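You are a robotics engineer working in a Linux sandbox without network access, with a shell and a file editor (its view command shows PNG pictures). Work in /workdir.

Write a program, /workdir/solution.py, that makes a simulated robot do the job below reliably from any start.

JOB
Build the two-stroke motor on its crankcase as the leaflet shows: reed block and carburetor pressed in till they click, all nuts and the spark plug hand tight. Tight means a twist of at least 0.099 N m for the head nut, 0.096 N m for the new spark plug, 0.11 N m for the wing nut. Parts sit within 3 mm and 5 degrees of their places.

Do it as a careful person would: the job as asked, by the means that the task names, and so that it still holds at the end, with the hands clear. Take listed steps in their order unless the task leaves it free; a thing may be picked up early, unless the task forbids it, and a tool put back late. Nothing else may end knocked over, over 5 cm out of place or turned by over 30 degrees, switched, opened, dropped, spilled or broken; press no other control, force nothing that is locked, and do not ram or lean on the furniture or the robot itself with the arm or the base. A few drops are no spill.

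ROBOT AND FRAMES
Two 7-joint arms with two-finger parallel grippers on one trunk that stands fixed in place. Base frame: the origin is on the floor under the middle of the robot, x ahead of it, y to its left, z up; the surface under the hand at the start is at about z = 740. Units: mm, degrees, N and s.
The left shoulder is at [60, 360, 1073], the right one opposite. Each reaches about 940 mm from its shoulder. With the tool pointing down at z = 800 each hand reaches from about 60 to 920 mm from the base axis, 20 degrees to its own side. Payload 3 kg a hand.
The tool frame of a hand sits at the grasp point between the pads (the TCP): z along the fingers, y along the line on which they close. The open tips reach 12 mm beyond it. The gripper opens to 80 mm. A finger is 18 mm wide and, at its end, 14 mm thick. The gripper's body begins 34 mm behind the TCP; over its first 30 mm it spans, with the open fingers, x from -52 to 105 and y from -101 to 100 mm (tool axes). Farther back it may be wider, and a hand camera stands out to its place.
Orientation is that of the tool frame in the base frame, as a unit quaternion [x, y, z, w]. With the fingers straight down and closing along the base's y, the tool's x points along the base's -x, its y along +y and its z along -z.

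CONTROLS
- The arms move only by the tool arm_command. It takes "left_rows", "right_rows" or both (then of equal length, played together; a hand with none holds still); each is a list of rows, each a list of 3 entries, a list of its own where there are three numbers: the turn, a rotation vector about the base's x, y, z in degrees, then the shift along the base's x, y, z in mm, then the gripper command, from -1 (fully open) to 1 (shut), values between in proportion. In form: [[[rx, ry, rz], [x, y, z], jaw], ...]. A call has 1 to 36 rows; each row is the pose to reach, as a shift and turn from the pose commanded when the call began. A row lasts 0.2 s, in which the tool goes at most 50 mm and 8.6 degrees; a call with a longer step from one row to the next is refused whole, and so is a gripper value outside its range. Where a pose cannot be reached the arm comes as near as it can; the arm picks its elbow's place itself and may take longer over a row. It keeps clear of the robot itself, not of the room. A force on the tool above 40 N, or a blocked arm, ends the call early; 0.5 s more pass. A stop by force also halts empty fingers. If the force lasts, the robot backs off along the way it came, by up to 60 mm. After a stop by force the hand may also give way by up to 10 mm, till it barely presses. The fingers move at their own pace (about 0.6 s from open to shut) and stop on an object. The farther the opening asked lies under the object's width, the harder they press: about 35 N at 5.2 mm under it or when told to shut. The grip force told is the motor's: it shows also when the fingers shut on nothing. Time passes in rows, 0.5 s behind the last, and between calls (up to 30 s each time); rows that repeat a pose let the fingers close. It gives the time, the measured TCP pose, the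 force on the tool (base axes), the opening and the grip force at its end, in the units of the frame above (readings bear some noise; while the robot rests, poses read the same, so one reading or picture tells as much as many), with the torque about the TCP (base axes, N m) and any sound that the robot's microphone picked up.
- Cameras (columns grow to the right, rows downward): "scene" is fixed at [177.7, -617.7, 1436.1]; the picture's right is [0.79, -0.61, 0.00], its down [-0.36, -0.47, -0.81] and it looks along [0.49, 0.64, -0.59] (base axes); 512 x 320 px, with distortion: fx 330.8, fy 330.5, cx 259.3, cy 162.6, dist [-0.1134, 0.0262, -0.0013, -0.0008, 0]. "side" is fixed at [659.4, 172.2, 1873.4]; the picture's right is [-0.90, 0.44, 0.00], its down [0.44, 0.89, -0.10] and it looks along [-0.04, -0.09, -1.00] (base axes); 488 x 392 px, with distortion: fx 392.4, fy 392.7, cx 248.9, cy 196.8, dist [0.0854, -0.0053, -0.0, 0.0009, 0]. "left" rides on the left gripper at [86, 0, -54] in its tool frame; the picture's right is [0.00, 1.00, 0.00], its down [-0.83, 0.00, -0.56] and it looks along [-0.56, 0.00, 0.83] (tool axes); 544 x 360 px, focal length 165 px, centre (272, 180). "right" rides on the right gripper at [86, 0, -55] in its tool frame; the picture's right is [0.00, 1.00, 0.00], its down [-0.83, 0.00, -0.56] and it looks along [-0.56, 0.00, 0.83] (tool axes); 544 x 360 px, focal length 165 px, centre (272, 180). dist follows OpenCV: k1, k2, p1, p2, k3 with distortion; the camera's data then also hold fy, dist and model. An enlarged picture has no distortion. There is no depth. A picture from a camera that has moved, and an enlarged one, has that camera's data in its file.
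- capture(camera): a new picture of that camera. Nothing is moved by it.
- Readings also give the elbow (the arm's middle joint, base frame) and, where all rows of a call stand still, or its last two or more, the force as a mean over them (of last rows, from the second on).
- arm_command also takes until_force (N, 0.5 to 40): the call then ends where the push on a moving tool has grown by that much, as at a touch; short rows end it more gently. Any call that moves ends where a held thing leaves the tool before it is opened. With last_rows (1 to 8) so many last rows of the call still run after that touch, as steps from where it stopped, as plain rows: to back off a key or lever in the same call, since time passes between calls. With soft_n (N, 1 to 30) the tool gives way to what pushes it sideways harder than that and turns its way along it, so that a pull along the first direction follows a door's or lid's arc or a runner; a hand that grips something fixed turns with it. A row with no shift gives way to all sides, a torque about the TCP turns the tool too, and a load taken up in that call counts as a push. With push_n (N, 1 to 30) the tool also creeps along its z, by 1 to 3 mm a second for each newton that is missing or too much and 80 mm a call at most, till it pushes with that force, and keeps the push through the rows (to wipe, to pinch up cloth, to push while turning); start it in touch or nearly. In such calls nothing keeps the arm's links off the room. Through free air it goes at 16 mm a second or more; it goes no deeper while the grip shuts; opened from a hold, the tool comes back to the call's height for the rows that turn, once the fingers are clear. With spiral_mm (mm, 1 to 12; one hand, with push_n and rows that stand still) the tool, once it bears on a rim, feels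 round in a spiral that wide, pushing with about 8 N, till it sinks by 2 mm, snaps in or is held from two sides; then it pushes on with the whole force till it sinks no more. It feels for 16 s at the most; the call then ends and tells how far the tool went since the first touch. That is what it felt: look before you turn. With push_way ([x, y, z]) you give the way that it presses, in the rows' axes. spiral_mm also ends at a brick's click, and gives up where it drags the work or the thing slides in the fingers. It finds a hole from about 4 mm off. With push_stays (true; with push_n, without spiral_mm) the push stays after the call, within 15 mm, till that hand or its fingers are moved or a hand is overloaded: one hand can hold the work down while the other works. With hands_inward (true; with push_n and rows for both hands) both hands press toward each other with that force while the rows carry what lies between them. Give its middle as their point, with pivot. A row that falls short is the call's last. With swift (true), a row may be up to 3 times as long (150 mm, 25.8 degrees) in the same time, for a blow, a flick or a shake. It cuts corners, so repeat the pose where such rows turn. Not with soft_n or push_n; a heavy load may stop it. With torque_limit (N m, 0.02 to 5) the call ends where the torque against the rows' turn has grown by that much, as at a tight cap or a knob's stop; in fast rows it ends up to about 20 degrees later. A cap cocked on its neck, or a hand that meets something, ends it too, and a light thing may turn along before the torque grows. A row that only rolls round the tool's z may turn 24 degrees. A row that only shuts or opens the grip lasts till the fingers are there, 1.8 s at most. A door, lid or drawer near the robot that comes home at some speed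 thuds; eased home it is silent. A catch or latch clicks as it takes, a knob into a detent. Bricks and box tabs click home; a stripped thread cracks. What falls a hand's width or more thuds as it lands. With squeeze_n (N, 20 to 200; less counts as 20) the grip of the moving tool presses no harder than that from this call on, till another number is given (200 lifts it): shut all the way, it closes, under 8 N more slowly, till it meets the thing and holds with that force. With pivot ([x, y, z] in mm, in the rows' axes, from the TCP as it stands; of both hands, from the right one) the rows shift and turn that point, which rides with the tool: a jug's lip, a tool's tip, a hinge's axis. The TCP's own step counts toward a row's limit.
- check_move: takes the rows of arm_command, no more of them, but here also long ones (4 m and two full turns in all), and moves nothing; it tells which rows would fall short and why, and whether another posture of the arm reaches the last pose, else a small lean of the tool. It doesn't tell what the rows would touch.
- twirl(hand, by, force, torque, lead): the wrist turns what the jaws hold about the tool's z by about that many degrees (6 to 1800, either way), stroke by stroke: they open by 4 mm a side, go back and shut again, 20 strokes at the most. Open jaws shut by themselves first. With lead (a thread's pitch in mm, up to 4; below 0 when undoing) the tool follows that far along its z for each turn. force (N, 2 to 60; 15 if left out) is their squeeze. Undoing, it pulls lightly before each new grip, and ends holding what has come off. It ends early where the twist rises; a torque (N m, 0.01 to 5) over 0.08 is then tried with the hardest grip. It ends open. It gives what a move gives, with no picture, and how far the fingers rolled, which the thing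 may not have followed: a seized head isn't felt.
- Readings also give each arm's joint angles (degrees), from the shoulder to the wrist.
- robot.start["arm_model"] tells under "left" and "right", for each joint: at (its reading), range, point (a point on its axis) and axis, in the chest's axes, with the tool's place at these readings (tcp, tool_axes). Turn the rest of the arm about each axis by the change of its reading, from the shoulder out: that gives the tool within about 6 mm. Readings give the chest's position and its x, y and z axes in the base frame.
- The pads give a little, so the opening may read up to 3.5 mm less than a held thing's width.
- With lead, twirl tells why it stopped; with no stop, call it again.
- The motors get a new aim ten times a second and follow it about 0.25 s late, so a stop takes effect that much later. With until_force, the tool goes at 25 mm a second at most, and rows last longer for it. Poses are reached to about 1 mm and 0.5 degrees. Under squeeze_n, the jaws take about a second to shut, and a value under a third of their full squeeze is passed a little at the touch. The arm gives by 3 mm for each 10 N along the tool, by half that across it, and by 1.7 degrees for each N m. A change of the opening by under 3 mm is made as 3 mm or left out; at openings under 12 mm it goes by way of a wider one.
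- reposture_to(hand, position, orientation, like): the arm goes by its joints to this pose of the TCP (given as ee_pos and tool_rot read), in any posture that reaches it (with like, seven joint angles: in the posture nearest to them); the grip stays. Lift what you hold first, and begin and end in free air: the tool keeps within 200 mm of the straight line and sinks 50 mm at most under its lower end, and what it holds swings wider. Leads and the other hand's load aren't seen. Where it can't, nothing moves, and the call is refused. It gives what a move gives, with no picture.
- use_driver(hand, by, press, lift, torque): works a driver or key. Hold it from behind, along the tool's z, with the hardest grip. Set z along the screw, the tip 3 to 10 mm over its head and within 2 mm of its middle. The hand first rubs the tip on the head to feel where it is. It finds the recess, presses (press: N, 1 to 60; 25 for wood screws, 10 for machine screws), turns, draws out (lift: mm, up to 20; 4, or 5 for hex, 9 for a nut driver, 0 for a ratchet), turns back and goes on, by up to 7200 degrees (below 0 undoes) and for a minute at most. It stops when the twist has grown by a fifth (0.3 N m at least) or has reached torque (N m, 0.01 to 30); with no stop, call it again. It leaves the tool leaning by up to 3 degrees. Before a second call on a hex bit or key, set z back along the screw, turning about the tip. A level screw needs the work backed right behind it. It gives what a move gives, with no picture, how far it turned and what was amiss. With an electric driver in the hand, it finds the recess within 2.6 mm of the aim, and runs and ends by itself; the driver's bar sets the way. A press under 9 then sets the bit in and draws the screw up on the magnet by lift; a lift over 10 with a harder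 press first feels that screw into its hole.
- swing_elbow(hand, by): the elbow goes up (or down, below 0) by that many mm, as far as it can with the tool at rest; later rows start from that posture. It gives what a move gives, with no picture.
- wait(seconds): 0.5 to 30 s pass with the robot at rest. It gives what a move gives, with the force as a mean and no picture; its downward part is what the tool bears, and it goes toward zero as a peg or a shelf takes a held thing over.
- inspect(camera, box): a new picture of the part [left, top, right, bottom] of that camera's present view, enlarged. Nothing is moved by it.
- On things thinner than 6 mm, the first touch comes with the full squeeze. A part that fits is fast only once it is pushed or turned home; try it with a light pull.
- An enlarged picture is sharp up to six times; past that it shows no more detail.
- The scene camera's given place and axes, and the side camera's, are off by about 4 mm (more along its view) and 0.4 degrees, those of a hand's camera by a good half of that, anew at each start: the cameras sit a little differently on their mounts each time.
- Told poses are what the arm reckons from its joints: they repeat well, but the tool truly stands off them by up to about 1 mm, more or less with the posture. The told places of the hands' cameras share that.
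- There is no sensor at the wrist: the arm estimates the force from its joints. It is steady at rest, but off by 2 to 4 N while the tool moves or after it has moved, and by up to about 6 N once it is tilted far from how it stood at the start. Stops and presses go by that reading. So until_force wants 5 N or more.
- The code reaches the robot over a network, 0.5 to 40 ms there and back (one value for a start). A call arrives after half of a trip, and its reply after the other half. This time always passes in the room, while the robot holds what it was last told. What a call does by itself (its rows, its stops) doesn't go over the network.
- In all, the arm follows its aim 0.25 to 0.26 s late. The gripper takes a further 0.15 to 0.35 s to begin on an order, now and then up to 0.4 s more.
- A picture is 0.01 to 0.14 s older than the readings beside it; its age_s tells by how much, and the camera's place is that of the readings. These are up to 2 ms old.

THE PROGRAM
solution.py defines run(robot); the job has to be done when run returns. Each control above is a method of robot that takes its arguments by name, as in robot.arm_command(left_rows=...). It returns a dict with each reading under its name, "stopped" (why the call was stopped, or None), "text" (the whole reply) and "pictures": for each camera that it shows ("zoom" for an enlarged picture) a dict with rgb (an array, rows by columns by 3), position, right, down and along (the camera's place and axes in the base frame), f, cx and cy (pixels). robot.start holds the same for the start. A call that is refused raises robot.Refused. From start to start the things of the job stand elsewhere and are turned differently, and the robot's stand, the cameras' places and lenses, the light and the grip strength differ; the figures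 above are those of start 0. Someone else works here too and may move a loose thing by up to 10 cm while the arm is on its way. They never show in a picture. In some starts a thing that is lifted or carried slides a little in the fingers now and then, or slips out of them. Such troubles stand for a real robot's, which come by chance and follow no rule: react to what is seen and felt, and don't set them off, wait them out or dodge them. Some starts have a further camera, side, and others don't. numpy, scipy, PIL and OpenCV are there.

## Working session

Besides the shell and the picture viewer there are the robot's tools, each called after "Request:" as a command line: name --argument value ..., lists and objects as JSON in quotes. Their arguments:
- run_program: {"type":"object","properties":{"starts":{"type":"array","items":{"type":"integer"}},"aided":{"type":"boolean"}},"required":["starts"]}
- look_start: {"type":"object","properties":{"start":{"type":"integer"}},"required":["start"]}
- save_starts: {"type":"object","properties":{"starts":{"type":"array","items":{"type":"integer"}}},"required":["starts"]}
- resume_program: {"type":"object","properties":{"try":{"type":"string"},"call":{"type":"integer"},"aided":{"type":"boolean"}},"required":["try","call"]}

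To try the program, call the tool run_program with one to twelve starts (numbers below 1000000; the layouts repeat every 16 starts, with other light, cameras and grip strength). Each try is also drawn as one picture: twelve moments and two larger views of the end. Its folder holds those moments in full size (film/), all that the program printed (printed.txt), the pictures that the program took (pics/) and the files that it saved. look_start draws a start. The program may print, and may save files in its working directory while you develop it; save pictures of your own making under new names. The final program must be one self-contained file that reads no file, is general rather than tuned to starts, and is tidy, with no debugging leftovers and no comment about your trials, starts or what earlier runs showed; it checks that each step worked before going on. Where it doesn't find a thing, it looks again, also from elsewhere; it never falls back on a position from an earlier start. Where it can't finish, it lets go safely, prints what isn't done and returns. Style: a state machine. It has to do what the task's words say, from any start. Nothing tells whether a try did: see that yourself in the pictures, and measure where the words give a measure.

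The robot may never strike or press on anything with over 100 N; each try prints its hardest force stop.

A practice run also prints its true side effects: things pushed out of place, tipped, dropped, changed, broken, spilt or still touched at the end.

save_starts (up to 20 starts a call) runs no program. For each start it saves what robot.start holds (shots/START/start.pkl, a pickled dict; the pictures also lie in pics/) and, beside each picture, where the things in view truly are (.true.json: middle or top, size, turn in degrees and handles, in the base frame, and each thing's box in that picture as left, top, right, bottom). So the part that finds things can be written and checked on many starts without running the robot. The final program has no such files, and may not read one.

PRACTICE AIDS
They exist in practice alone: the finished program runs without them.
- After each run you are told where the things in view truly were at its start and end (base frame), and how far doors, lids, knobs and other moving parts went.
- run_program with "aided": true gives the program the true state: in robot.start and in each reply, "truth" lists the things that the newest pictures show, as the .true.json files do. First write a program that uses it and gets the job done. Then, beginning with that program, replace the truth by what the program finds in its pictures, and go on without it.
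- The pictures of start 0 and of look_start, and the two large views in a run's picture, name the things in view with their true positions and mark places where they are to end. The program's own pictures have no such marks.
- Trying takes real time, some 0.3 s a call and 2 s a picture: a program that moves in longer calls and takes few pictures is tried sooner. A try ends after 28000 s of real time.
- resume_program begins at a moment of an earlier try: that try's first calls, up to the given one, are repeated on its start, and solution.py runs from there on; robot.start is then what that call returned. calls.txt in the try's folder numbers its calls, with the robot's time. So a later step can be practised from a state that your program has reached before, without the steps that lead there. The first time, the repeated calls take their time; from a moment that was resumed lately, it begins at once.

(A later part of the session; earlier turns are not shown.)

Request:
run_program --starts '[13,2,10,3]' --aided true

```text
start 13: the program ran to its end; ended at 2220 s after 826 calls; force stops 1, the hardest at 40 N; side effects: none; picture: runs/056_start13/film.png
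truly, at the start (base frame, mm): base gasket middle [689.0, 420.0, 761.0], turned -96.0 degrees; finned cylinder middle [826.0, 219.0, 766.0], turned -106.0 degrees; head gasket middle [676.0, 301.0, 761.0], turned -96.0 degrees; cylinder head middle [809.0, 405.0, 754.0], turned -63.0 degrees; head washer middle [619.0, 443.0, 760.0], turned -96.0 degrees; head washer middle [613.0, 393.0, 760.0], turned -96.0 degrees; head washer middle [608.0, 343.0, 760.0], turned -96.0 degrees; head washer middle [603.0, 293.0, 760.0], turned -96.0 degrees; filter dish middle [761.0, -122.0, 745.0], turned -86.0 degrees; pleated filter middle [787.0, -265.0, 754.0], turned -81.0 degrees; filter cover middle [815.0, -366.0, 745.0], turned -88.0 degrees; head nut middle [628.0, -62.0, 746.0], turned -83.0 degrees; head nut middle [683.0, -125.0, 746.0], turned -67.0 degrees; head nut middle [569.0, -87.0, 746.0], turned -70.0 degrees; head nut middle [700.0, -311.0, 746.0], turned -40.0 degrees; new spark plug middle [913.0, -166.0, 789.0], turned -80.0 degrees
truly, at the end (base frame, mm): base gasket middle [735.0, 80.0, 821.0], turned -90.0 degrees; finned cylinder middle [735.0, 88.0, 848.0], turned -90.0 degrees; head gasket middle [735.0, 81.0, 874.0], turned -90.0 degrees; cylinder head middle [735.0, 80.0, 889.0], turned 90.0 degrees; head washer middle [755.0, 53.0, 901.0], turned 159.0 degrees; head washer middle [613.0, 393.0, 760.0], turned -96.0 degrees; head washer middle [608.0, 343.0, 760.0], turned -96.0 degrees; head washer middle [715.0, 107.0, 901.0], turned -22.0 degrees; filter dish middle [761.0, -122.0, 745.0], turned -86.0 degrees; pleated filter middle [787.0, -265.0, 754.0], turned -81.0 degrees; filter cover middle [815.0, -366.0, 745.0], turned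 -88.0 degrees; head nut middle [601.0, -69.0, 746.0], turned 118.0 degrees; head nut middle [715.0, 107.0, 909.0], turned -27.0 degrees; head nut middle [755.0, 53.0, 909.0], turned 18.0 degrees; head nut middle [700.0, -311.0, 746.0], turned -40.0 degrees; new spark plug middle [761.0, 68.0, 907.0], turned -94.0 degrees
[131] cylinder head: dropped on purpose
[229] head nut: dropped on purpose
[313] spark plug: dropped on purpose
[327] spark plug: no hand can get at it
[376] spark plug: it doesn't find its way in
[387] spark plug: it doesn't find its way in
[421] spark plug: it isn't on the motor
[464] spark plug: the spark plug isn't in sight
[496] reed block: dropped on purpose
[542] reed block: the reed block isn't in sight
[614] reed block: the reed block isn't in sight
[687] reed block: the reed block isn't in sight
[773] reed block: no hand can get at it
[824] reed block: the reed block isn't in sight

start 2: the program ran to its end; ended at 2076 s after 832 calls; force stops 0; side effects: none; picture: runs/056_start2/film.png
truly, at the start (base frame, mm): base gasket middle [671.0, 407.0, 761.0], turned -91.0 degrees; finned cylinder middle [849.0, 174.0, 766.0], turned -81.0 degrees; head gasket middle [670.0, 287.0, 761.0], turned -91.0 degrees; cylinder head middle [837.0, 307.0, 754.0], turned -114.0 degrees; head washer middle [599.0, 423.0, 760.0], turned -91.0 degrees; head washer middle [598.0, 373.0, 760.0], turned -91.0 degrees; head washer middle [598.0, 323.0, 760.0], turned -91.0 degrees; head washer middle [598.0, 273.0, 760.0], turned -91.0 degrees; filter dish middle [726.0, -142.0, 745.0], turned -101.0 degrees; pleated filter middle [768.0, -219.0, 754.0], turned -87.0 degrees; filter cover middle [736.0, -332.0, 745.0], turned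 -97.0 degrees; head nut middle [568.0, -81.0, 746.0], turned -113.0 degrees; head nut middle [587.0, -146.0, 746.0], turned -86.0 degrees; head nut middle [652.0, -202.0, 746.0], turned -27.0 degrees; head nut middle [631.0, -304.0, 746.0], turned -61.0 degrees; new spark plug middle [936.0, -177.0, 789.0], turned -124.0 degrees
truly, at the end (base frame, mm): base gasket middle [735.0, 80.0, 821.0], turned -90.0 degrees; finned cylinder middle [735.0, 88.0, 848.0], turned -90.0 degrees; head gasket middle [736.0, 81.0, 874.0], turned -90.0 degrees; cylinder head middle [736.0, 80.0, 889.0], turned -90.0 degrees; head washer middle [715.0, 107.0, 901.0], turned 164.0 degrees; head washer middle [598.0, 373.0, 760.0], turned -91.0 degrees; head washer middle [598.0, 323.0, 760.0], turned -91.0 degrees; head washer middle [755.0, 53.0, 901.0], turned -31.0 degrees; filter dish middle [736.0, -22.0, 889.0], turned -132.0 degrees; pleated filter middle [736.0, -23.0, 900.0], turned -72.0 degrees; filter cover middle [735.0, -23.0, 912.0], turned -36.0 degrees; head nut middle [624.0, -4.0, 747.0], turned 111.0 degrees; head nut middle [755.0, 53.0, 909.0], turned -104.0 degrees; head nut middle [591.0, 55.0, 747.0], turned -71.0 degrees; head nut middle [715.0, 107.0, 909.0], turned -29.0 degrees; new spark plug middle [841.0, -149.0, 748.0], turned 140.0 degrees
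[113] cylinder head: the cylinder head isn't where it was
[144] cylinder head: stopped in row 3 (left hand): the held thing left the tool; the commanded pose is now the measured one
[203] washer: the washer isn't where it was
[226] washer: the washer isn't where it was
[245] washer: the washer isn't where it was
[300] head nut: dropped on purpose
[305] head nut: the arm fell short
[362] head nut: dropped on purpose
[410] head nut: stopped in row 9 (left hand): the held thing left the tool; the commanded pose is now the measured one
[505] spark plug: dropped on purpose
[519] spark plug: no hand can get at it
[550] spark plug: no hand can get at it
[581] spark plug: no hand can get at it
[612] spark plug: no hand can get at it
[643] spark plug: no hand can get at it
[669] reed block: it isn't on the motor

start 10: the program ran to its end; ended at 1623 s after 614 calls; force stops 0; side effects: none; picture: runs/056_start10/film.png
truly, at the start (base frame, mm): base gasket middle [699.0, 394.0, 761.0], turned -95.0 degrees; finned cylinder middle [820.0, 228.0, 766.0], turned -79.0 degrees; head gasket middle [689.0, 274.0, 761.0], turned -95.0 degrees; cylinder head middle [811.0, 384.0, 754.0], turned -108.0 degrees; head washer middle [629.0, 415.0, 760.0], turned -95.0 degrees; head washer middle [625.0, 365.0, 760.0], turned -95.0 degrees; head washer middle [620.0, 315.0, 760.0], turned -95.0 degrees; head washer middle [616.0, 266.0, 760.0], turned -95.0 degrees; filter dish middle [738.0, -151.0, 745.0], turned -93.0 degrees; pleated filter middle [731.0, -244.0, 754.0], turned -82.0 degrees; filter cover middle [743.0, -357.0, 745.0], turned -59.0 degrees; head nut middle [549.0, -47.0, 746.0], turned -99.0 degrees; head nut middle [579.0, -127.0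, 746.0], turned -87.0 degrees; head nut middle [650.0, -199.0, 746.0], turned -33.0 degrees; head nut middle [626.0, -252.0, 746.0], turned -38.0 degrees; new spark plug middle [871.0, -139.0, 789.0], turned -93.0 degrees
truly, at the end (base frame, mm): base gasket middle [735.0, 80.0, 821.0], turned -90.0 degrees; finned cylinder middle [735.0, 88.0, 848.0], turned -90.0 degrees; head gasket middle [736.0, 80.0, 874.0], turned -90.0 degrees; cylinder head middle [735.0, 79.0, 889.0], turned 90.0 degrees; head washer middle [755.0, 53.0, 901.0], turned 160.0 degrees; head washer middle [625.0, 365.0, 760.0], turned -95.0 degrees; head washer middle [620.0, 315.0, 760.0], turned -95.0 degrees; head washer middle [715.0, 107.0, 901.0], turned -21.0 degrees; filter dish middle [734.0, -22.0, 889.0], turned -108.0 degrees; pleated filter middle [735.0, -22.0, 900.0], turned -67.0 degrees; filter cover middle [734.0, -22.0, 912.0], turned 16.0 degrees; head nut middle [597.0, 14.0, 747.0], turned 177.0 degrees; head nut middle [755.0, 53.0, 909.0], turned -100.0 degrees; head nut middle [715.0, 107.0, 909.0], turned -30.0 degrees; head nut middle [626.0, -252.0, 746.0], turned -38.0 degrees; new spark plug middle [828.0, -67.0, 748.0], turned 127.0 degrees
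[127] cylinder head: dropped on purpose
[220] head nut: dropped on purpose
[298] head nut: dropped on purpose
[320] head nut: it isn't between the fingers
[366] spark plug: the arm fell short
[372] spark plug: the arm fell short
[406] spark plug: dropped on purpose
[422] spark plug: no hand can get at it
[453] spark plug: no hand can get at it
[484] spark plug: no hand can get at it

start 3: the program ran to its end; ended at 931 s after 377 calls; force stops 0; side effects: none; picture: runs/056_start3/film.png
truly, at the start (base frame, mm): base gasket middle [692.0, 394.0, 761.0], turned -88.0 degrees; finned cylinder middle [800.0, 249.0, 766.0], turned -72.0 degrees; head gasket middle [696.0, 274.0, 761.0], turned -88.0 degrees; cylinder head middle [802.0, 382.0, 754.0], turned -129.0 degrees; head washer middle [620.0, 407.0, 760.0], turned -88.0 degrees; head washer middle [622.0, 357.0, 760.0], turned -88.0 degrees; head washer middle [623.0, 307.0, 760.0], turned -88.0 degrees; head washer middle [625.0, 257.0, 760.0], turned -88.0 degrees; filter dish middle [739.0, -141.0, 745.0], turned -73.0 degrees; pleated filter middle [740.0, -252.0, 754.0], turned -102.0 degrees; filter cover middle [719.0, -332.0, 745.0], turned -85.0 degrees; head nut middle [563.0, -111.0, 746.0], turned -100.0 degrees; head nut middle [578.0, -179.0, 746.0], turned -60.0 degrees; head nut middle [667.0, -229.0, 746.0], turned -50.0 degrees; head nut middle [602.0, -251.0, 746.0], turned -34.0 degrees; new spark plug middle [885.0, -161.0, 789.0], turned -98.0 degrees
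truly, at the end (base frame, mm): base gasket middle [735.0, 80.0, 821.0], turned -90.0 degrees; finned cylinder middle [735.0, 88.0, 848.0], turned -90.0 degrees; head gasket middle [735.0, 80.0, 874.0], turned -90.0 degrees; cylinder head middle [899.0, 574.0, 754.0], turned -44.0 degrees; head washer middle [620.0, 407.0, 760.0], turned -88.0 degrees; head washer middle [622.0, 357.0, 760.0], turned -88.0 degrees; head washer middle [623.0, 307.0, 760.0], turned -88.0 degrees; head washer middle [625.0, 257.0, 760.0], turned -88.0 degrees; filter dish middle [739.0, -141.0, 745.0], turned -73.0 degrees; pleated filter middle [740.0, -252.0, 754.0], turned -102.0 degrees; filter cover middle [719.0, -332.0, 745.0], turned -85.0 degrees; head nut middle [563.0, -111.0, 746.0], turned -100.0 degrees; head nut middle [578.0, -179.0, 746.0], turned -60.0 degrees; head nut middle [667.0, -229.0, 746.0], turned -50.0 degrees; head nut middle [602.0, -251.0, 746.0], turned -34.0 degrees; new spark plug middle [885.0, -161.0, 789.0], turned -98.0 degrees
[121] cylinder head: stopped in row 13 (left hand): the held thing left the tool; the commanded pose is now the measured one
[158] cylinder head: the cylinder head isn't in sight
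[221] cylinder head: the cylinder head isn't in sight
[291] cylinder head: the cylinder head isn't in sight
[375] cylinder head: the cylinder head isn't in sight
```

```bash
cd /workdir; ls dev | head -100; wc -l dev/p*.py; ls runs | tail -20; cat dev/rl.sh dev/lg.sh; cat dev/build.py
```

```text
base0.py
build.py
e0.py
e1.py
e2.py
e3.py
e4.py
e6.py
ed.py
lay0.pkl
lay1.pkl
lay10.pkl
lay11.pkl
lay12.pkl
lay13.pkl
lay14.pkl
lay15.pkl
lay2.pkl
lay3.pkl
lay4.pkl
lay5.pkl
lay6.pkl
lay7.pkl
lay8.pkl
lay9.pkl
lg.sh
lg2.sh
lib.py
lib2.py
lib3.py
m1.py
m2.py
m3.py
m4.py
m5.py
m6.py
m7.py
measure.py
mklay.py
mont.py
p1_geo.py
p2_view.py
p3_shapes.py
p3b_parts.py
p4_hand.py
p5_plan.py
p5b_find.py
p6_job.py
pic.py
rl.sh
st.py
sv.py
t1.py
t10.py
t11.py
t12.py
t13.py
t14.py
t15.py
t16.py
t17.py
t2.py
t20.py
t21.py
t22.py
t3.py
t4.py
t5.py
t6.py
t7.py
t8.py
t9.py
wl.sh
x_dev.py
x_survey.py
  191 dev/p1_geo.py
  270 dev/p2_view.py
  145 dev/p3_shapes.py
  143 dev/p3b_parts.py
  219 dev/p4_hand.py
  148 dev/p5_plan.py
  112 dev/p5b_find.py
  724 dev/p6_job.py
   19 dev/pic.py
 1971 total
050_start9
051_start0
051_start2
051_start6
051_start9
052_start0
053_start0
054_start9
055_start112
055_start113
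055_start116
055_start117
055_start118
055_start121
055_start124
055_start125
056_start10
056_start13
056_start2
056_start3
#!/bin/bash
# rl.sh run from to : recovery log
awk -v a=$2 -v b=$3 '{n=substr($1,2)+0; if(n>=a&&n<=b) print}' runs/$1/log.txt | grep -E "FORCED|NOTE stray|NOTE before|NOTE held|NOTE verify| plan |PRINT|fit [0-9]+ (approach|grip)|SKIPPED|stopped|SURVEY|NOTE first|NOTE spiral|squeeze_n" | grep -v "as much as was asked" | sed -E 's/ +/ /g; s/; the commanded pose is now the measured one//; s/(\[ |\[)/[/g; s/np.float64//g; s/ t0.0//g; s/ F \[.*\] gap/ gap/' | cut -c1-${W:-200}
#!/bin/bash
# lg.sh run [from] [to] [all]
awk -v a=${2:-0} -v b=${3:-99999} -v all=${4:-0} '{n=substr($1,2)+0; if(n>=a&&n<=b&&(all||$0!~/arm_c/||$0~/stopped|heard/)) print}' runs/$1/log.txt | grep -v -E '^\[[0-9]+\] (APPROACH|GRIP|CARRY|INSERT|RELEASE|VERIFY|FIND|CALIB)' | sed -E 's/ +/ /g; s/; the commanded pose is now the measured one//; s/(\[ |\[)/[/g' | cut -c1-${W:-230}
import sys, glob, base64, zlib, re
# build.py final | dev [stop_at] [state.pkl] [experiment.py]
parts=['p1_geo','p2_view','p3_shapes','p3b_parts','p4_hand','p5_plan','p5b_find','p6_job']
src=''.join(open(f'/workdir/dev/{p}.py').read() for p in parts)
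if sys.argv[1]=='final':
    src=''.join(l for l in src.splitlines(True) if not l.lstrip().startswith(('note(','TT(')))
else:
    stop=int(sys.argv[2]) if len(sys.argv)>2 else 99
    job=open('/workdir/dev/p6_job.py').read()
    states=sorted(set(re.findall(r'(?:return|else|state =) self\.(\w+)(?=\s*(?:$|if ))',job,re.M))&set(re.findall(r'def (\w+)\(self\)',job))-{'step'})
    src+=f'\nSTOP_AT={stop}\nSTATES={" ".join(states)!r}\n'
    enc=lambda f:base64.b64encode(zlib.compress(open(f,'rb').read())).decode()
    if len(sys.argv)>3 and sys.argv[3]!="-":
        src+=f'STATE={enc(sys.argv[3])!r}\nFIRST={enc(sys.argv[3].rsplit("/",1)[0]+"/first.pkl")!r}\n'
    else: src+='STATE=None\n'
    src+=open('/workdir/dev/x_dev.py').read()
    if len(sys.argv)>4: src+=open(sys.argv[4]).read()
open('/workdir/solution.py','w').write(src); compile(src,'s','exec'); print(len(src.split('\n')),'lines')
```

```bash
cd /workdir; cat dev/p6_job.py
```

```text
# ---------------------------------------------------------------- the job

HOVER, CRUISE = 75.0, 260.0
WORK_AREA = ((560, -360), (920, 360))
CALIBRATION_POSES = ((0, 0), (0, 75), (30, 0), (0, -75), (0, -150), (35, -160))
SURVEY_SHIFTS = ((0, 0), (-60, 110), (70, -90), (60, 130), (-80, -100))
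SEARCH_ROLLS = (0, -130, 80)
ENGINE_BOX = [(x, y, z) for x, z in ((-50, 0), (135, 0), (-32, 95), (32, 95)) for y in (-38, 38)]
MAX_SETBACKS, MAX_STAGES, MAX_PRESSES = 8, 70, 3
SEATED = 2.6
TWIST = 0.16
WING_TRAVEL, WING_PITCH, WING_STROKE = 5.0, 0.8, 24.0
FORK_GAP, FORK_PLAY, FORK_STOP = 9.0, 18.0, 0.1

# Tightening the wing nut drags the carburetor round a little, so it goes in turned the other way by this much.
CARB_LEAD = 1.5

# Where fingertips can press the push fits home once a part is on: their gap, and the height over the part's seat.
PRESS_POINTS = {REED_BLOCK: (16, 21), CARB: (12, 42), WING: (38, 0)}


class Setback(Exception):
    """A stage didn't work out, but may on another go."""


class Stuck(Exception):
    """The job can't go on."""


def around(shape, pose, border):
    points = apply(pose, shape.edges[:, :3])
    return np.vstack([points + border * way for way in np.vstack([np.eye(3), -np.eye(3)])[[0, 1, 3, 4]]])


def surely(stop):
    if stop:
        raise Setback(stop)


class Builder:
    """The state machine: each state is a method that does one stage and returns the state that follows."""

    def __init__(self, robot):
        self.sounds = []
        self.hands = [Hand(robot, side, self.sounds) for side in ("left", "right")]
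        self.engine, self.fixtures, self.lost = {}, {}, {}
        self.loose, self.fitted, self.failed_plans = [], [], []
        self.plan = self.held = None
        self.thread_left = WING_TRAVEL
        self.stages = self.setbacks = self.surveys = self.searches = self.presses = self.torque_stops = self.slips = 0

    def run(self):
        state = self.find_crankcase
        while state is not None:
            self.stages += 1
            try:
                state = state()
            except (Setback, Stuck) as why:
                print(f"{self.step[0].name}: {why}")
                self.setbacks += 1
                state = self.give_up if isinstance(why, Stuck) or self.setbacks > MAX_SETBACKS else self.recover
            if self.stages == MAX_STAGES:
                state = self.give_up

    # What is known

    @property
    def step(self):
        return STEPS[min(len(self.fitted), len(STEPS) - 1)]

    @property
    def wanted(self):
        return [kind for kind, _ in STEPS[len(self.fitted):]]

    def bench(self, hand):
        return self.engine[hand][2, 3] - DECK_HEIGHT

    def motor_solids(self, hand):
        return [solid.placed(self.engine[hand]) for solid in self.motor().solids]

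    def motor(self):
        """The crankcase and what is on it as one shape."""
        edges = [moved_edges(thing.kind.shape.edges, thing.pose) for thing in self.fitted if thing.kind.finish != "screw"]
        return Shape([CRANKCASE.edges, *edges],
                     CRANKCASE.solids + [solid for thing in self.fitted for solid in thing.solids], 360, 2.0, 0.1)

    def terrain(self, hand, things, without=None):
        """The bench with the motor, the fixtures and the given things on it."""
        solids = self.motor_solids(hand) + [solid for thing in things for solid in thing.solids]
        solids += [solid for shape, pose in self.fixtures.items() if shape is not without for solid in shape.placed(pose)]
        return Terrain(solids, min(map(self.bench, self.hands)) - 0.5)

    def others(self, thing):
        return [other for other in self.loose if other is not thing]

    def lose(self, thing, place):
        self.loose, self.lost[thing.kind.part] = self.others(thing), np.array([*place[:2], self.bench(self.hands[0])])

    def missing(self):
        """The parts that have been lost and not seen since."""
        return [part for part in self.lost if room_for(part, self.loose, self.wanted)]

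    def seat(self, hand):
        """Where the present step's part belongs."""
        return self.engine[hand] @ frame(self.step[1])

    def open_fits(self):
        """How many of the push fits up to the present step haven't clicked home, or have popped out again."""
        due = sum(kind.finish == "press" for kind, _ in STEPS[:len(self.fitted) + 1])
        return due - self.sounds.count("snap") + self.sounds.count("pop")

    @property
    def tight(self):
        """A single stop at the torque may be a chance snag; two in a row are the seat."""
        return self.torque_stops >= 2

    def holding(self):
        return self.held is not None and self.plan.hand.gap > self.plan.grip.width - self.plan.grip.give

    def check_hold(self):
        if not self.holding():
            raise Setback("it slipped out")

    def height(self):
        """How far the held part is above its seat."""
        hand = self.plan.hand
        return (hand.pose @ self.held @ inverse(self.plan.righting) - self.seat(hand))[2, 3]

    def target(self, height):
        """The tool's pose that holds the part so high over where it is to go."""
        plan = self.plan
        seat = self.seat(plan.hand) if plan.spot is None else plan.spot
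        wanted = shifted(seat @ frame(yaw=plan.yaw) @ plan.righting, height * UP)
        if plan.thing.kind.shape.period <= 60:
            wanted = frame(wanted[:3, 3], yaw_of(wanted @ plan.hold @ self.held))
        return wanted @ inverse(self.held)

    # Getting about

    def travel(self, hand, goal):
        """Takes the other hand out of the way, and this one to the goal."""
        for other in self.hands:
            if other is not hand and norm((other.pose - other.rest)[:3, 3]) > 20:
                self.retire(other)
        if hand.askew:
            self.retire(hand)
        self.cross(hand, goal)

    def retire(self, hand):
        """Takes the hand to its rest, and there puts the arm back in its usual posture if it has drifted from it."""
        try:
            self.cross(hand, hand.rest)
        finally:
            if hand.askew and hand.pose[2, 3] > self.bench(hand) + CRUISE:
                hand.straighten()

    def cross(self, hand, goal):
        """Goes up, across and down to the goal, or as near above it as is safe."""
        laden = self.held is not None and hand is self.plan.hand
        terrain, start = self.terrain(hand, self.others(self.plan.thing if laden else None)), hand.pose

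        def room(pose):
            below = terrain.headroom(apply(pose @ self.held, self.plan.thing.kind.shape.hull))[-1] if laden else math.inf
            return min(below, headroom(hand, pose, FULL_GAP, terrain)[-1])

        def lifted(pose, height):
            return hand.within_reach(shifted(pose, max(0.0, height - pose[2, 3]) * UP), 5)

        for _ in range(3):
            goal = lifted(goal, goal[2, 3] + 3 - room(hand.within_reach(goal, 5)))
        height = max(goal[2, 3], min(start[2, 3], terrain.bench + CRUISE))
        for _ in range(4):
            lack = 15 - min(map(room, hand.route(lifted(start, height), lifted(goal, height), 40)))
            if lack < 1:
                break
            height += lack
        surely(hand.move(lifted(start, height), lifted(goal, height), goal))

    def nearer_hand(self, place):
        return min(self.hands, key=lambda hand: norm(place - hand.shoulder))

    def easiest(self, ways, gap):
        """Of these hands and poses, the least awkward."""
        terrain = self.terrain(self.hands[0], self.loose)
        return min(ways, key=lambda way: strain(way[0], shifted(way[1], 6 * UP), gap, terrain)[0])

    def upright_at(self, place, gap):
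        """The hand, and its upright pose, that get best to this place in the crankcase's frame."""
        return self.easiest([(hand, frame(apply(self.engine[hand], place), yaw, 180))
                             for hand in self.hands for yaw in ALL_ROUND], gap)

    # Looking

    def register(self, hand):
        """Brings the hand's idea of the crankcase's place up to date."""
        top = self.seat(hand)[:3, 3] + (self.step[0].entry - 12) * UP
        view = hand.look(top + square(45, 45))
        if self.held is not None:
            view.blockers += self.plan.thing.kind.shape.placed(view.tool @ self.held, 1.5)
        spread = np.array([0.1, 0.1, 0.05, 0.01, 0.01, 0.05])
        self.engine[hand] = fit([view], self.motor(), self.engine[hand], spread, (4, 3, 2, 1.5))

    def study_hold(self):
        """Looks where the part now lies in the fingers."""
        self.check_hold()
        plan = self.plan
        shape = plan.grip.held_shape or plan.thing.kind.shape
        view = plan.hand.look(around(shape, plan.hand.pose @ self.held, 5))
        step, small = 0.5 * shape.step, shape.radius < 10
        turn = min(6.0, math.degrees(2.5 * step / shape.radius))
        poses = [view.tool @ frame(pitch=turn * pitch, roll=turn * roll) @ self.held
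                 for pitch in (0, -1, 1, -2, 2, -3, 3) for roll in (0, -1, 1)]
        shifts = grid(step, (0, 0) if small else (-4, 4), (-2.5, 2.5), (-3, 12))
        spread = np.array([0.1 if small else 1.0, 1, 3, 2, 2, 1.5 if shape.period else 0.01])
        pose, clear = track(view, shape, poses, shifts, step, spread, view.tool)
        held = inverse(view.tool) @ pose
        note("held", held[:3, 3], "slid", (held - self.held)[:3, 3], turn_between(self.held, held), clear)
        if clear > 0.25:
            self.held = held

    def seen_on_guide(self, low, high):
        """The pose in which the present part is seen between these heights over its seat; None if it isn't."""
        hand, kind = self.plan.hand, self.step[0]
        seat = self.seat(hand) @ frame(yaw=self.plan.yaw)
        view = hand.look(np.vstack([around(kind.shape, shifted(seat, height * UP), 8) for height in (max(low, 0), high - 8)]))
        view.blockers += self.motor_solids(hand)
        turning = kind.finish in ("screw", "spin")
        poses = [turned(seat, yaw) for yaw in (yaw_steps(kind.shape, 0.8) if turning else [0])]
        found, clear = track(view, kind.shape, poses, grid(0.7, (0, 0), (0, 0), (low, high)), 0.7,
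                             np.array([0.1, 0.1, high, 0.5, 0.5, 90 if turning else 1]), np.eye(4))
        note("verify", (inverse(seat) @ found)[:3, 3], turn_between(seat, found), clear)
        there = clear > 0.75 * kind.clear and (found - seat)[2, 3] > -SEATED and has_tint(view, kind, found)
        return found if there else None

    def wing_nut(self, height):
        """The wing nut's pose on its stud."""
        hand = self.plan.hand
        pose = frame(self.seat(hand)[:3, 3] + height * UP)
        view = hand.look(around(WING_NUT, pose, 5))
        _, pose = peaks(view, WING_NUT, pose, 1, 0.5)[0]
        pose = fit([view], WING_NUT, pose, np.array([0.5, 0.5, 0.3, 0.01, 0.01, 10]), (4, 3, 2))
        note("wing nut", (pose - self.seat(hand))[:3, 3], yaw_of(pose), clarity(view, WING_NUT, pose))
        if (clarity(view, WING_NUT, pose) or 0) < 0.2:
            raise Setback("it isn't seen on its stud")
        return pose

    # The states: getting to know the bench

    def find_crankcase(self):
        views = [hand.first_view for hand in self.hands]
        for back, aside in SURVEY_SHIFTS:
            clear, pose = best_sighting(views, CRANKCASE, WORK_AREA, BENCH_HEIGHT + DECK_HEIGHT, 120)
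            if clear > 0.3:
                break
            for hand in self.hands:
                hand.move(frame((520 + back, hand.sign * (260 + aside), 1130), pitch=187))
            corners = [(x, y, BENCH_HEIGHT) for x, y in itertools.product(*zip(*WORK_AREA))]
            views = [hand.look(corners, 2) for hand in self.hands]
        else:
            raise Stuck("the crankcase isn't in sight")
        self.engine = {hand: pose for hand in self.hands}
        behind = (pose[:2, 3] + (80, -120), pose[:2, 3] + (320, 360))
        self.fixtures[LEAFLET] = best_sighting(views, LEAFLET, behind, BENCH_HEIGHT, 50)[1]
        return self.calibrate_cameras

    def calibrate_cameras(self):
        for hand in self.hands:
            poses, views = [], []
            for lean, roll in CALIBRATION_POSES:
                pose = hand.leaning(apply(self.engine[hand], (30, 0, 30)), lean, roll) @ frame((0, 0, -125))
                self.travel(hand, hand.within_reach(pose, 15))
                poses.append(hand.pose)
                views.append(hand.look(apply(self.engine[hand], ENGINE_BOX)))
            hand.settle_mount(poses, views)
            _, pose = peaks(views[0], CRANKCASE, self.engine[hand], 14, 2, 12)[0]
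            hand.correction, self.engine[hand] = calibrate(views, CRANKCASE, pose)
            if np.median([clarity(view, CRANKCASE, self.engine[hand]) or 0 for view in views]) < 0.35:
                raise Stuck("the crankcase isn't where it seemed to be")
        return self.survey

    def survey(self):
        """Looks over both halves of the bench for the parts that are still to go on, each time from elsewhere."""
        back, aside = SURVEY_SHIFTS[self.surveys % len(SURVEY_SHIFTS)]
        sights = []
        for hand in self.hands[::-1]:
            hand.asked_gap = FULL_GAP
            middle = self.engine[hand][:3, 3] + (5 + 0.7 * back, hand.sign * (250 + 0.7 * aside), -DECK_HEIGHT)
            pose = frame(pitch=187)
            self.travel(hand, shifted(pose, middle + (-90, hand.sign * 0.3 * aside, 380) - (pose @ hand.mount)[:3, 3]))
            view = hand.look(middle + [(x, y, 0) for x in (-235, 210) for y in (-235, 235)], 4)
            sights.append((view, (middle[:2] - 240, middle[:2] + 240), middle[2]))
        for shape in (BOARD, RACK):
            clear, pose = max((seen for view, area, bench in sights for seen in sightings(view, shape, area, bench, 3)),
                              key=lambda seen: seen[0])
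            if clear > 0.5 and norm((pose - self.fixtures.get(shape, pose))[:2, 3]) < 110:
                self.fixtures[shape] = frame((*pose[:2, 3], min(map(self.bench, self.hands))), yaw_of(pose))
        wanted, ground = self.wanted, self.terrain(self.hands[0], [])
        seen = [(float(thing.seen_closely), thing) for thing in self.loose]
        for sight, kind in itertools.product(sights, dict.fromkeys(wanted)):
            seen += things_seen(*sight, kind, wanted.count(kind), ground)
        self.loose = sort_out(seen, wanted)
        self.surveys += 1
        return self.choose

    def strays(self, hand, part, poses, middle, half):
        """Looks from these poses for a part within `half` of the middle; tells the likeliest finds first."""
        views, engine, hand.asked_gap = [], self.engine[hand], FULL_GAP
        for pose in poses:
            self.travel(hand, pose)
            views.append(hand.look(middle + square(half, half) * 1.2, 4 if half > 100 else None))
            views[-1].blockers += self.motor_solids(hand) + LEAFLET.placed(self.fixtures[LEAFLET])
        ground = self.terrain(hand, [thing for thing in self.loose if thing.kind.shape.radius > 20], LEAFLET)
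< truncated lines 315-420 >
...t)) for yaw, there in laid.items()}
                    plans = self.to_spot(thing, terrain, kind, spot, [yaw for yaw in laid if onward[yaw]])
                    plan = self.cheapest(replace(plan, cost=plan.cost + onward[plan.yaw].cost) for plan in plans)
                if plan:
                    return plan
        return None

    def approach(self):
        """Goes over the part and takes a close look at it."""
        plan = self.plan
        hand, thing, shape = plan.hand, plan.thing, plan.thing.kind.shape
        hand.asked_gap = FULL_GAP
        self.travel(hand, shifted(plan.grasp, HOVER * UP))
        view = hand.look(np.vstack([around(shape, turned(thing.pose, yaw), 10) for yaw in (0, 180)]))
        _, pose = peaks(view, shape, thing.pose, 10, 0.6 * shape.step, 60 if shape.period == 60 else 24)[0]
        pose = fit([view], shape, pose, lying(shape, 3, 1.5 if shape.radius > 20 else 0.05, 8))
        if (clarity(view, shape, pose) or 0) < 0.8 * thing.kind.clear or not has_tint(view, thing.kind, pose):
            raise Setback(f"the {thing.kind.name} isn't where it was")
        thing.pose = pose
        if shape is CYLINDER and exhaust_shown(view, turned(pose, 180)) > exhaust_shown(view, pose):
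            thing.pose = turned(pose, 180)
            self.setbacks += 1
            return self.choose
        return self.grip

    def grip(self):
        plan = self.plan
        hand, thing, shape = plan.hand, plan.thing, plan.thing.kind.shape
        hand.set_gap(plan.grip.open_gap)
        surely(hand.move(shifted(plan.grasp, 35 * thing.pose[:3, 2]), pace=20))
        stop = hand.move(shifted(plan.grasp, 2.5 * plan.grounded * UP), pace=4, until_force=10)
        if (hand.pose - plan.grasp)[2, 3] > 3 + 2.5 * plan.grounded:
            surely(stop)
        for tries_left in (1, 0):
            view = hand.look(around(shape, thing.pose, 4))
            pose, clear = track(view, shape, [thing.pose], square(0.4 * shape.step, 3), 0.4 * shape.step,
                                lying(shape, 3, 2, 3), np.eye(4))
            if clear < 0.25:
                raise Setback("it isn't between the fingers")
            thing.pose = pose
            off = (plan.grasp - view.tool)[:3, 3] * (1, 1, 0)
            if norm(off) < 0.9 or not tries_left:
                break
            hand.move(shifted(hand.aim, off), until_force=8)
        looked_from, pressing = hand.pose, {}
        if plan.grounded and hand.move(shifted(hand.aim, -6 * UP), pace=1, until_force=6):
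            pressing = {"push_n": 4, "push_way": (-UP).tolist()}
            hand.command([np.zeros(6)] * 3, **pressing)
        hand.set_gap(0, squeeze_n=plan.grip.squeeze, **pressing)
        if not -plan.grip.give < hand.gap - plan.grip.width < 2 + 0.4 * abs(plan.rock):
            raise Setback("the grip missed it")
        self.held = inverse(shifted(view.tool, plan.grounded * (hand.pose - looked_from)[2, 3] * UP)) @ thing.pose
        note("before", self.held[:3, 3], "plan", inverse(plan.hold)[:3, 3])
        self.held[1, 3] = (frame(roll=-plan.rock) @ inverse(plan.hold))[1, 3]
        surely(hand.move(shifted(hand.pose, 25 * UP), pace=6))
        self.study_hold()
        return self.carry

    def carry(self):
        plan = self.plan
        self.travel(plan.hand, self.target(35 + plan.thing.kind.entry * (plan.spot is None)))
        self.study_hold()
        return self.insert if plan.spot is None else self.set_down

    def set_down(self):
        plan = self.plan
        hand, thing = plan.hand, plan.thing
        surely(hand.move(self.target(24), pace=12))
        hand.move(self.target(-3), pace=1.5, until_force=6)
        self.check_hold()
        pose = hand.pose @ self.held @ inverse(plan.righting)
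        thing.kind, thing.pose = plan.becomes, frame((*pose[:2, 3], plan.spot[2, 3]), yaw_of(pose))
        self.let_go(40)
        return self.choose

    def let_go(self, rise):
        hand = self.plan.hand
        hand.set_gap(self.plan.grip.open_gap)
        self.held = None
        surely(hand.move(shifted(hand.pose, rise * UP), pace=10))

    # The states: fitting it

    def insert(self):
        """Threads the part onto its studs or into its hole, and lowers it as far as the hand may go."""
        plan = self.plan
        hand, kind = plan.hand, self.step[0]
        self.register(hand)
        surely(hand.move(self.target(kind.entry + 8), pace=12))
        self.study_hold()
        surely(hand.move(self.target(kind.entry + 3), pace=3))
        room = headroom(hand, self.target(0), plan.grip.open_gap, self.terrain(hand, self.others(plan.thing)))[0]
        sunk = (inverse(plan.hold) - self.held)[2, 3] if kind.release[0] else 0.0
        plan.release = max(kind.release[0] + sunk, 1 - room, 0)
        bottom = plan.release or -2.0
        stop = hand.move(self.target(max(kind.entry - 6, bottom)), pace=0.8, until_force=6)
        self.check_hold()
        note("first down to", self.height(), stop is not None)
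        if stop and self.height() > kind.entry - 1.8:
            hand.command([np.zeros(6)] * 2, push_n=9, spiral_mm=4, push_way=(-UP).tolist())
            self.check_hold()
            note("spiral to", self.height(), (hand.pose - self.target(0))[:2, 3])
            if self.height() > kind.entry - 1.8 and not hand.move(shifted(hand.aim, 8 * UP), pace=1, until_force=9):
                raise Setback("it doesn't find its way in")
        if kind.finish == "screw":
            return self.screw if kind is not SPARK_PLUG else self.release
        if self.height() > bottom + 1:
            hand.move(shifted(hand.aim, (bottom - self.height()) * UP), pace=2, until_force=10)
            self.check_hold()
        note("down to", self.height(), "of", plan.release)
        if kind.finish == "press":
            hand.push_down(25)
        elif self.height() > plan.release + 2.5:
            raise Setback("it sticks on the way down")
        return self.release

    def release(self):
        self.let_go(35 + max(0.0, self.step[0].entry - self.plan.release))
        return self.verify

    def verify(self):
        """Looks whether the part is on its seat, and what it still needs."""
        plan = self.plan
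        hand, kind = plan.hand, self.step[0]
        hand.set_gap(FULL_GAP)
        pose = self.seen_on_guide(-4, kind.entry + 3 if kind.finish != "drop" else 8)
        for roll in (-120, 20):
            if pose is None:
                self.travel(hand, hand.leaning(self.seat(hand)[:3, 3] + (kind.entry + 60) * UP, 0, roll))
                pose = self.seen_on_guide(-4, kind.entry + 3)
        if pose is None:
            self.lose(plan.thing, self.seat(hand)[:3, 3])
            self.plan = None
            raise Setback("it isn't on the motor")
        plan.thing.kind, plan.thing.pose = kind, pose
        seated = (pose - self.seat(hand))[2, 3] < SEATED
        unclicked = self.open_fits() > 0 or kind.finish == "press" and not seated
        if kind in PRESS_POINTS and unclicked and self.presses < MAX_PRESSES:
            return self.press_home
        self.presses = 0
        if kind.finish == "screw" and not (self.tight and seated):
            return self.regrip
        if kind.finish == "spin" and not self.tight:
            return self.run_down
        if not seated:
            self.plan = None
            raise Setback("it isn't down on its seat")
        self.engine[hand] = shifted(self.engine[hand], 0.4 * (pose - self.seat(hand))[2, 3] * UP)
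        self.loose.remove(plan.thing)
        self.fitted.append(Thing(kind, frame(self.step[1], plan.yaw)))
        self.stages, self.setbacks, self.failed_plans = 0, 0, []
        return self.choose

    def regrip(self):
        """Sets the open fingers upright round the hexagon of a part that stands in or on its thread."""
        plan, kind = self.plan, self.step[0]
        height = (plan.thing.pose - self.seat(plan.hand))[2, 3]
        tip, gap = (14, 28) if kind is SPARK_PLUG else (2, 25)
        plan.hand, goal = self.upright_at(self.step[1] + (height + tip + TIP) * UP, gap)
        hand = plan.hand
        self.travel(hand, shifted(goal, 55 * UP))
        hand.set_gap(gap)
        self.register(hand)
        goal[:2, 3] = self.seat(hand)[:2, 3]
        surely(hand.move(goal, pace=4, until_force=8))
        if self.tight:
            hand.twirl(-360, lead=-1.0)
        return self.screw

    def twist(self, by, squeeze, **options):
        stop = self.plan.hand.twirl(by, squeeze, torque=TWIST, **options)
        self.torque_stops = self.torque_stops + 1 if "torque" in str(stop) else self.torque_stops if stop else 0
        return stop

    def screw(self):
        self.held, self.torque_stops = None, 0
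        for _ in range(7):
            stop = self.twist(1800, 15, lead=1.0)
            if self.tight:
                return self.release
            if "torque" not in str(stop):
                surely(stop)
        raise Setback("it doesn't come tight")

    def press_home(self):
        """Presses on the topmost part with the fingertips, so that the push fits under it click."""
        gap, height = PRESS_POINTS[self.step[0]]
        hand, top = self.upright_at(self.step[1] + (height + TIP) * UP, gap)
        self.plan.hand = hand
        self.travel(hand, shifted(top, 55 * UP))
        hand.set_gap(gap)
        hand.move(shifted(top, 4 * UP), pace=5, until_force=8)
        hand.push_down(25 + 3 * self.presses)
        self.presses += 1
        hand.move(shifted(top, 12 * UP), pace=3)
        hand.move(shifted(top, 55 * UP))
        return self.verify

    def stroke_from(self, height, yaw, least):
        """The tool's pose over the stud, at this yaw or its opposite, from which it can turn at least so far
        clockwise, and how far it can."""
        hand = self.plan.hand
        last = turned(hand.leaning(self.seat(hand)[:3, 3] + height * UP, 0, sum(hand.roll_range) / 2), -100)
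        turn = (yaw - yaw_of(last) - least) % 180 + least
        return turned(last, turn), turn

    def run_down(self):
        """Runs the wing nut nearly down in the loose fork of the fingers: a firm grip would lever the carburetor out."""
        hand, nut = self.plan.hand, self.plan.thing
        self.thread_left = max(self.thread_left, (nut.pose - self.seat(hand))[2, 3] - 1.5)
        if self.thread_left < FORK_STOP + 0.05:
            return self.tighten
        self.travel(hand, self.stroke_from(self.thread_left + 22 + TIP, yaw_of(hand.pose), 0)[0])
        hand.set_gap(FORK_GAP, squeeze_n=200)
        nut.pose = self.wing_nut(self.thread_left)
        while self.thread_left > FORK_STOP + 0.05:
            start, room = self.stroke_from(self.thread_left + 11 + TIP, yaw_of(nut.pose), FORK_PLAY + 10)
            turn = min(room - FORK_PLAY, 360 * (self.thread_left - FORK_STOP) / WING_PITCH)
            hand.settle(shifted(start, 11 * UP), 0.6)
            surely(hand.move(start, pace=3, until_force=6))
            hand.move(turned(start, -turn - FORK_PLAY))
            hand.move(shifted(hand.aim, 12 * UP), pace=6)
            before, nut.pose = nut.pose, self.wing_nut(self.thread_left - WING_PITCH * turn / 360)
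            lag = (turn - yaw_of(before) + yaw_of(nut.pose) + 20) % 180 - 20
            note("turned by", turn - lag, "lag", lag)
            self.thread_left -= WING_PITCH * (turn - lag) / 360
            if lag > 15:
                break
        return self.tighten

    def tighten(self):
        """One short stroke on the wing nut, from a well-centred grip on the wings' ends or, if that slips, their faces."""
        hand, nut, height = self.plan.hand, self.plan.thing, max(0, self.thread_left)
        gap, tip, across, squeeze = (42, 6, 90, 40) if self.slips < 2 else (12, 9.8, 0, 15)
        expected, open_fits = yaw_of(nut.pose), self.open_fits()
        self.travel(hand, self.stroke_from(height + 22 + TIP, expected + across, 45)[0])
        hand.set_gap(gap)
        seen = [self.wing_nut(height)]
        start, _ = self.stroke_from(height + tip + TIP, yaw_of(seen[0]) + across, 45)
        hand.move(shifted(start, (hand.pose - start)[2, 3] * UP))
        surely(hand.move(start, pace=4, until_force=8))
        seen.append(self.wing_nut(height))
        lags = [wrapped(yaw_of(pose) - expected, 180) for pose in seen]
        lag = float(np.median([0, *lags]))
        start = turned(start, lag - lags[0])
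        start[:2, 3] = seen[-1][:2, 3]
        hand.settle(start, 0.25)
        turn = WING_STROKE / 3 if self.twist(WING_STROKE, squeeze) else WING_STROKE
        nut.pose = turned(nut.pose, lag - turn)
        self.thread_left -= WING_PITCH * (turn - lag) / 360
        self.slips += lag > 0.6 * WING_STROKE
        hand.set_gap(gap)
        TT(self, hand)
        surely(hand.move(shifted(hand.pose, 20 * UP)))
        return self.release if self.tight or self.open_fits() > max(0, open_fits) else self.tighten

    # The states: troubles and the end

    def recover(self):
        """Backs away after a setback. A part that is still held gets another go, or is put back."""
        plan = self.plan
        if plan is None:
            return self.survey if LEAFLET in self.fixtures and self.hands[1].calibrated else self.calibrate_cameras
        hand = plan.hand
        if self.holding():
            if self.setbacks % 3 == 0:
                plan.put_back()
            return self.carry
        lost, self.held = self.held is not None, None
        if not lost:
            self.failed_plans.append(plan)
            hand.set_gap(max(hand.gap, plan.grip.open_gap))
        over_seat = plan.spot is None and norm((hand.pose - self.seat(hand))[:2, 3]) < 45
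        hand.move(hand.within_reach(shifted(hand.pose, 50 * UP), 4), pace=15)
        if over_seat:
            return self.verify
        astray = lost or plan.thing.kind.part in self.lost
        self.lose(plan.thing, (2 * hand.pose + plan.thing.pose)[:3, 3] / 3 if lost else plan.thing.pose[:3, 3])
        self.plan = None
        return self.choose if astray else self.survey

    def give_up(self):
        if self.holding():
            hand = self.plan.hand
            self.plan.put_back()
            with contextlib.suppress(Setback):
                self.cross(hand, self.target(30))
            hand.move(shifted(hand.pose, -250 * UP), pace=4, until_force=8)
            with contextlib.suppress(Setback):
                self.let_go(50)
        print("Not done:", ", ".join(kind.name for kind in self.wanted))
        return self.finish

    def finish(self):
        self.held = None
        for hand in self.hands if self.engine else ():
            with contextlib.suppress(Setback):
                self.cross(hand, hand.rest)
        if len(self.fitted) == len(STEPS):
            print("The motor is built." if self.open_fits() <= 0 else "Not done: a push fit hasn't clicked home.")
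        return None


def run(robot):
    Builder(robot).run()
```

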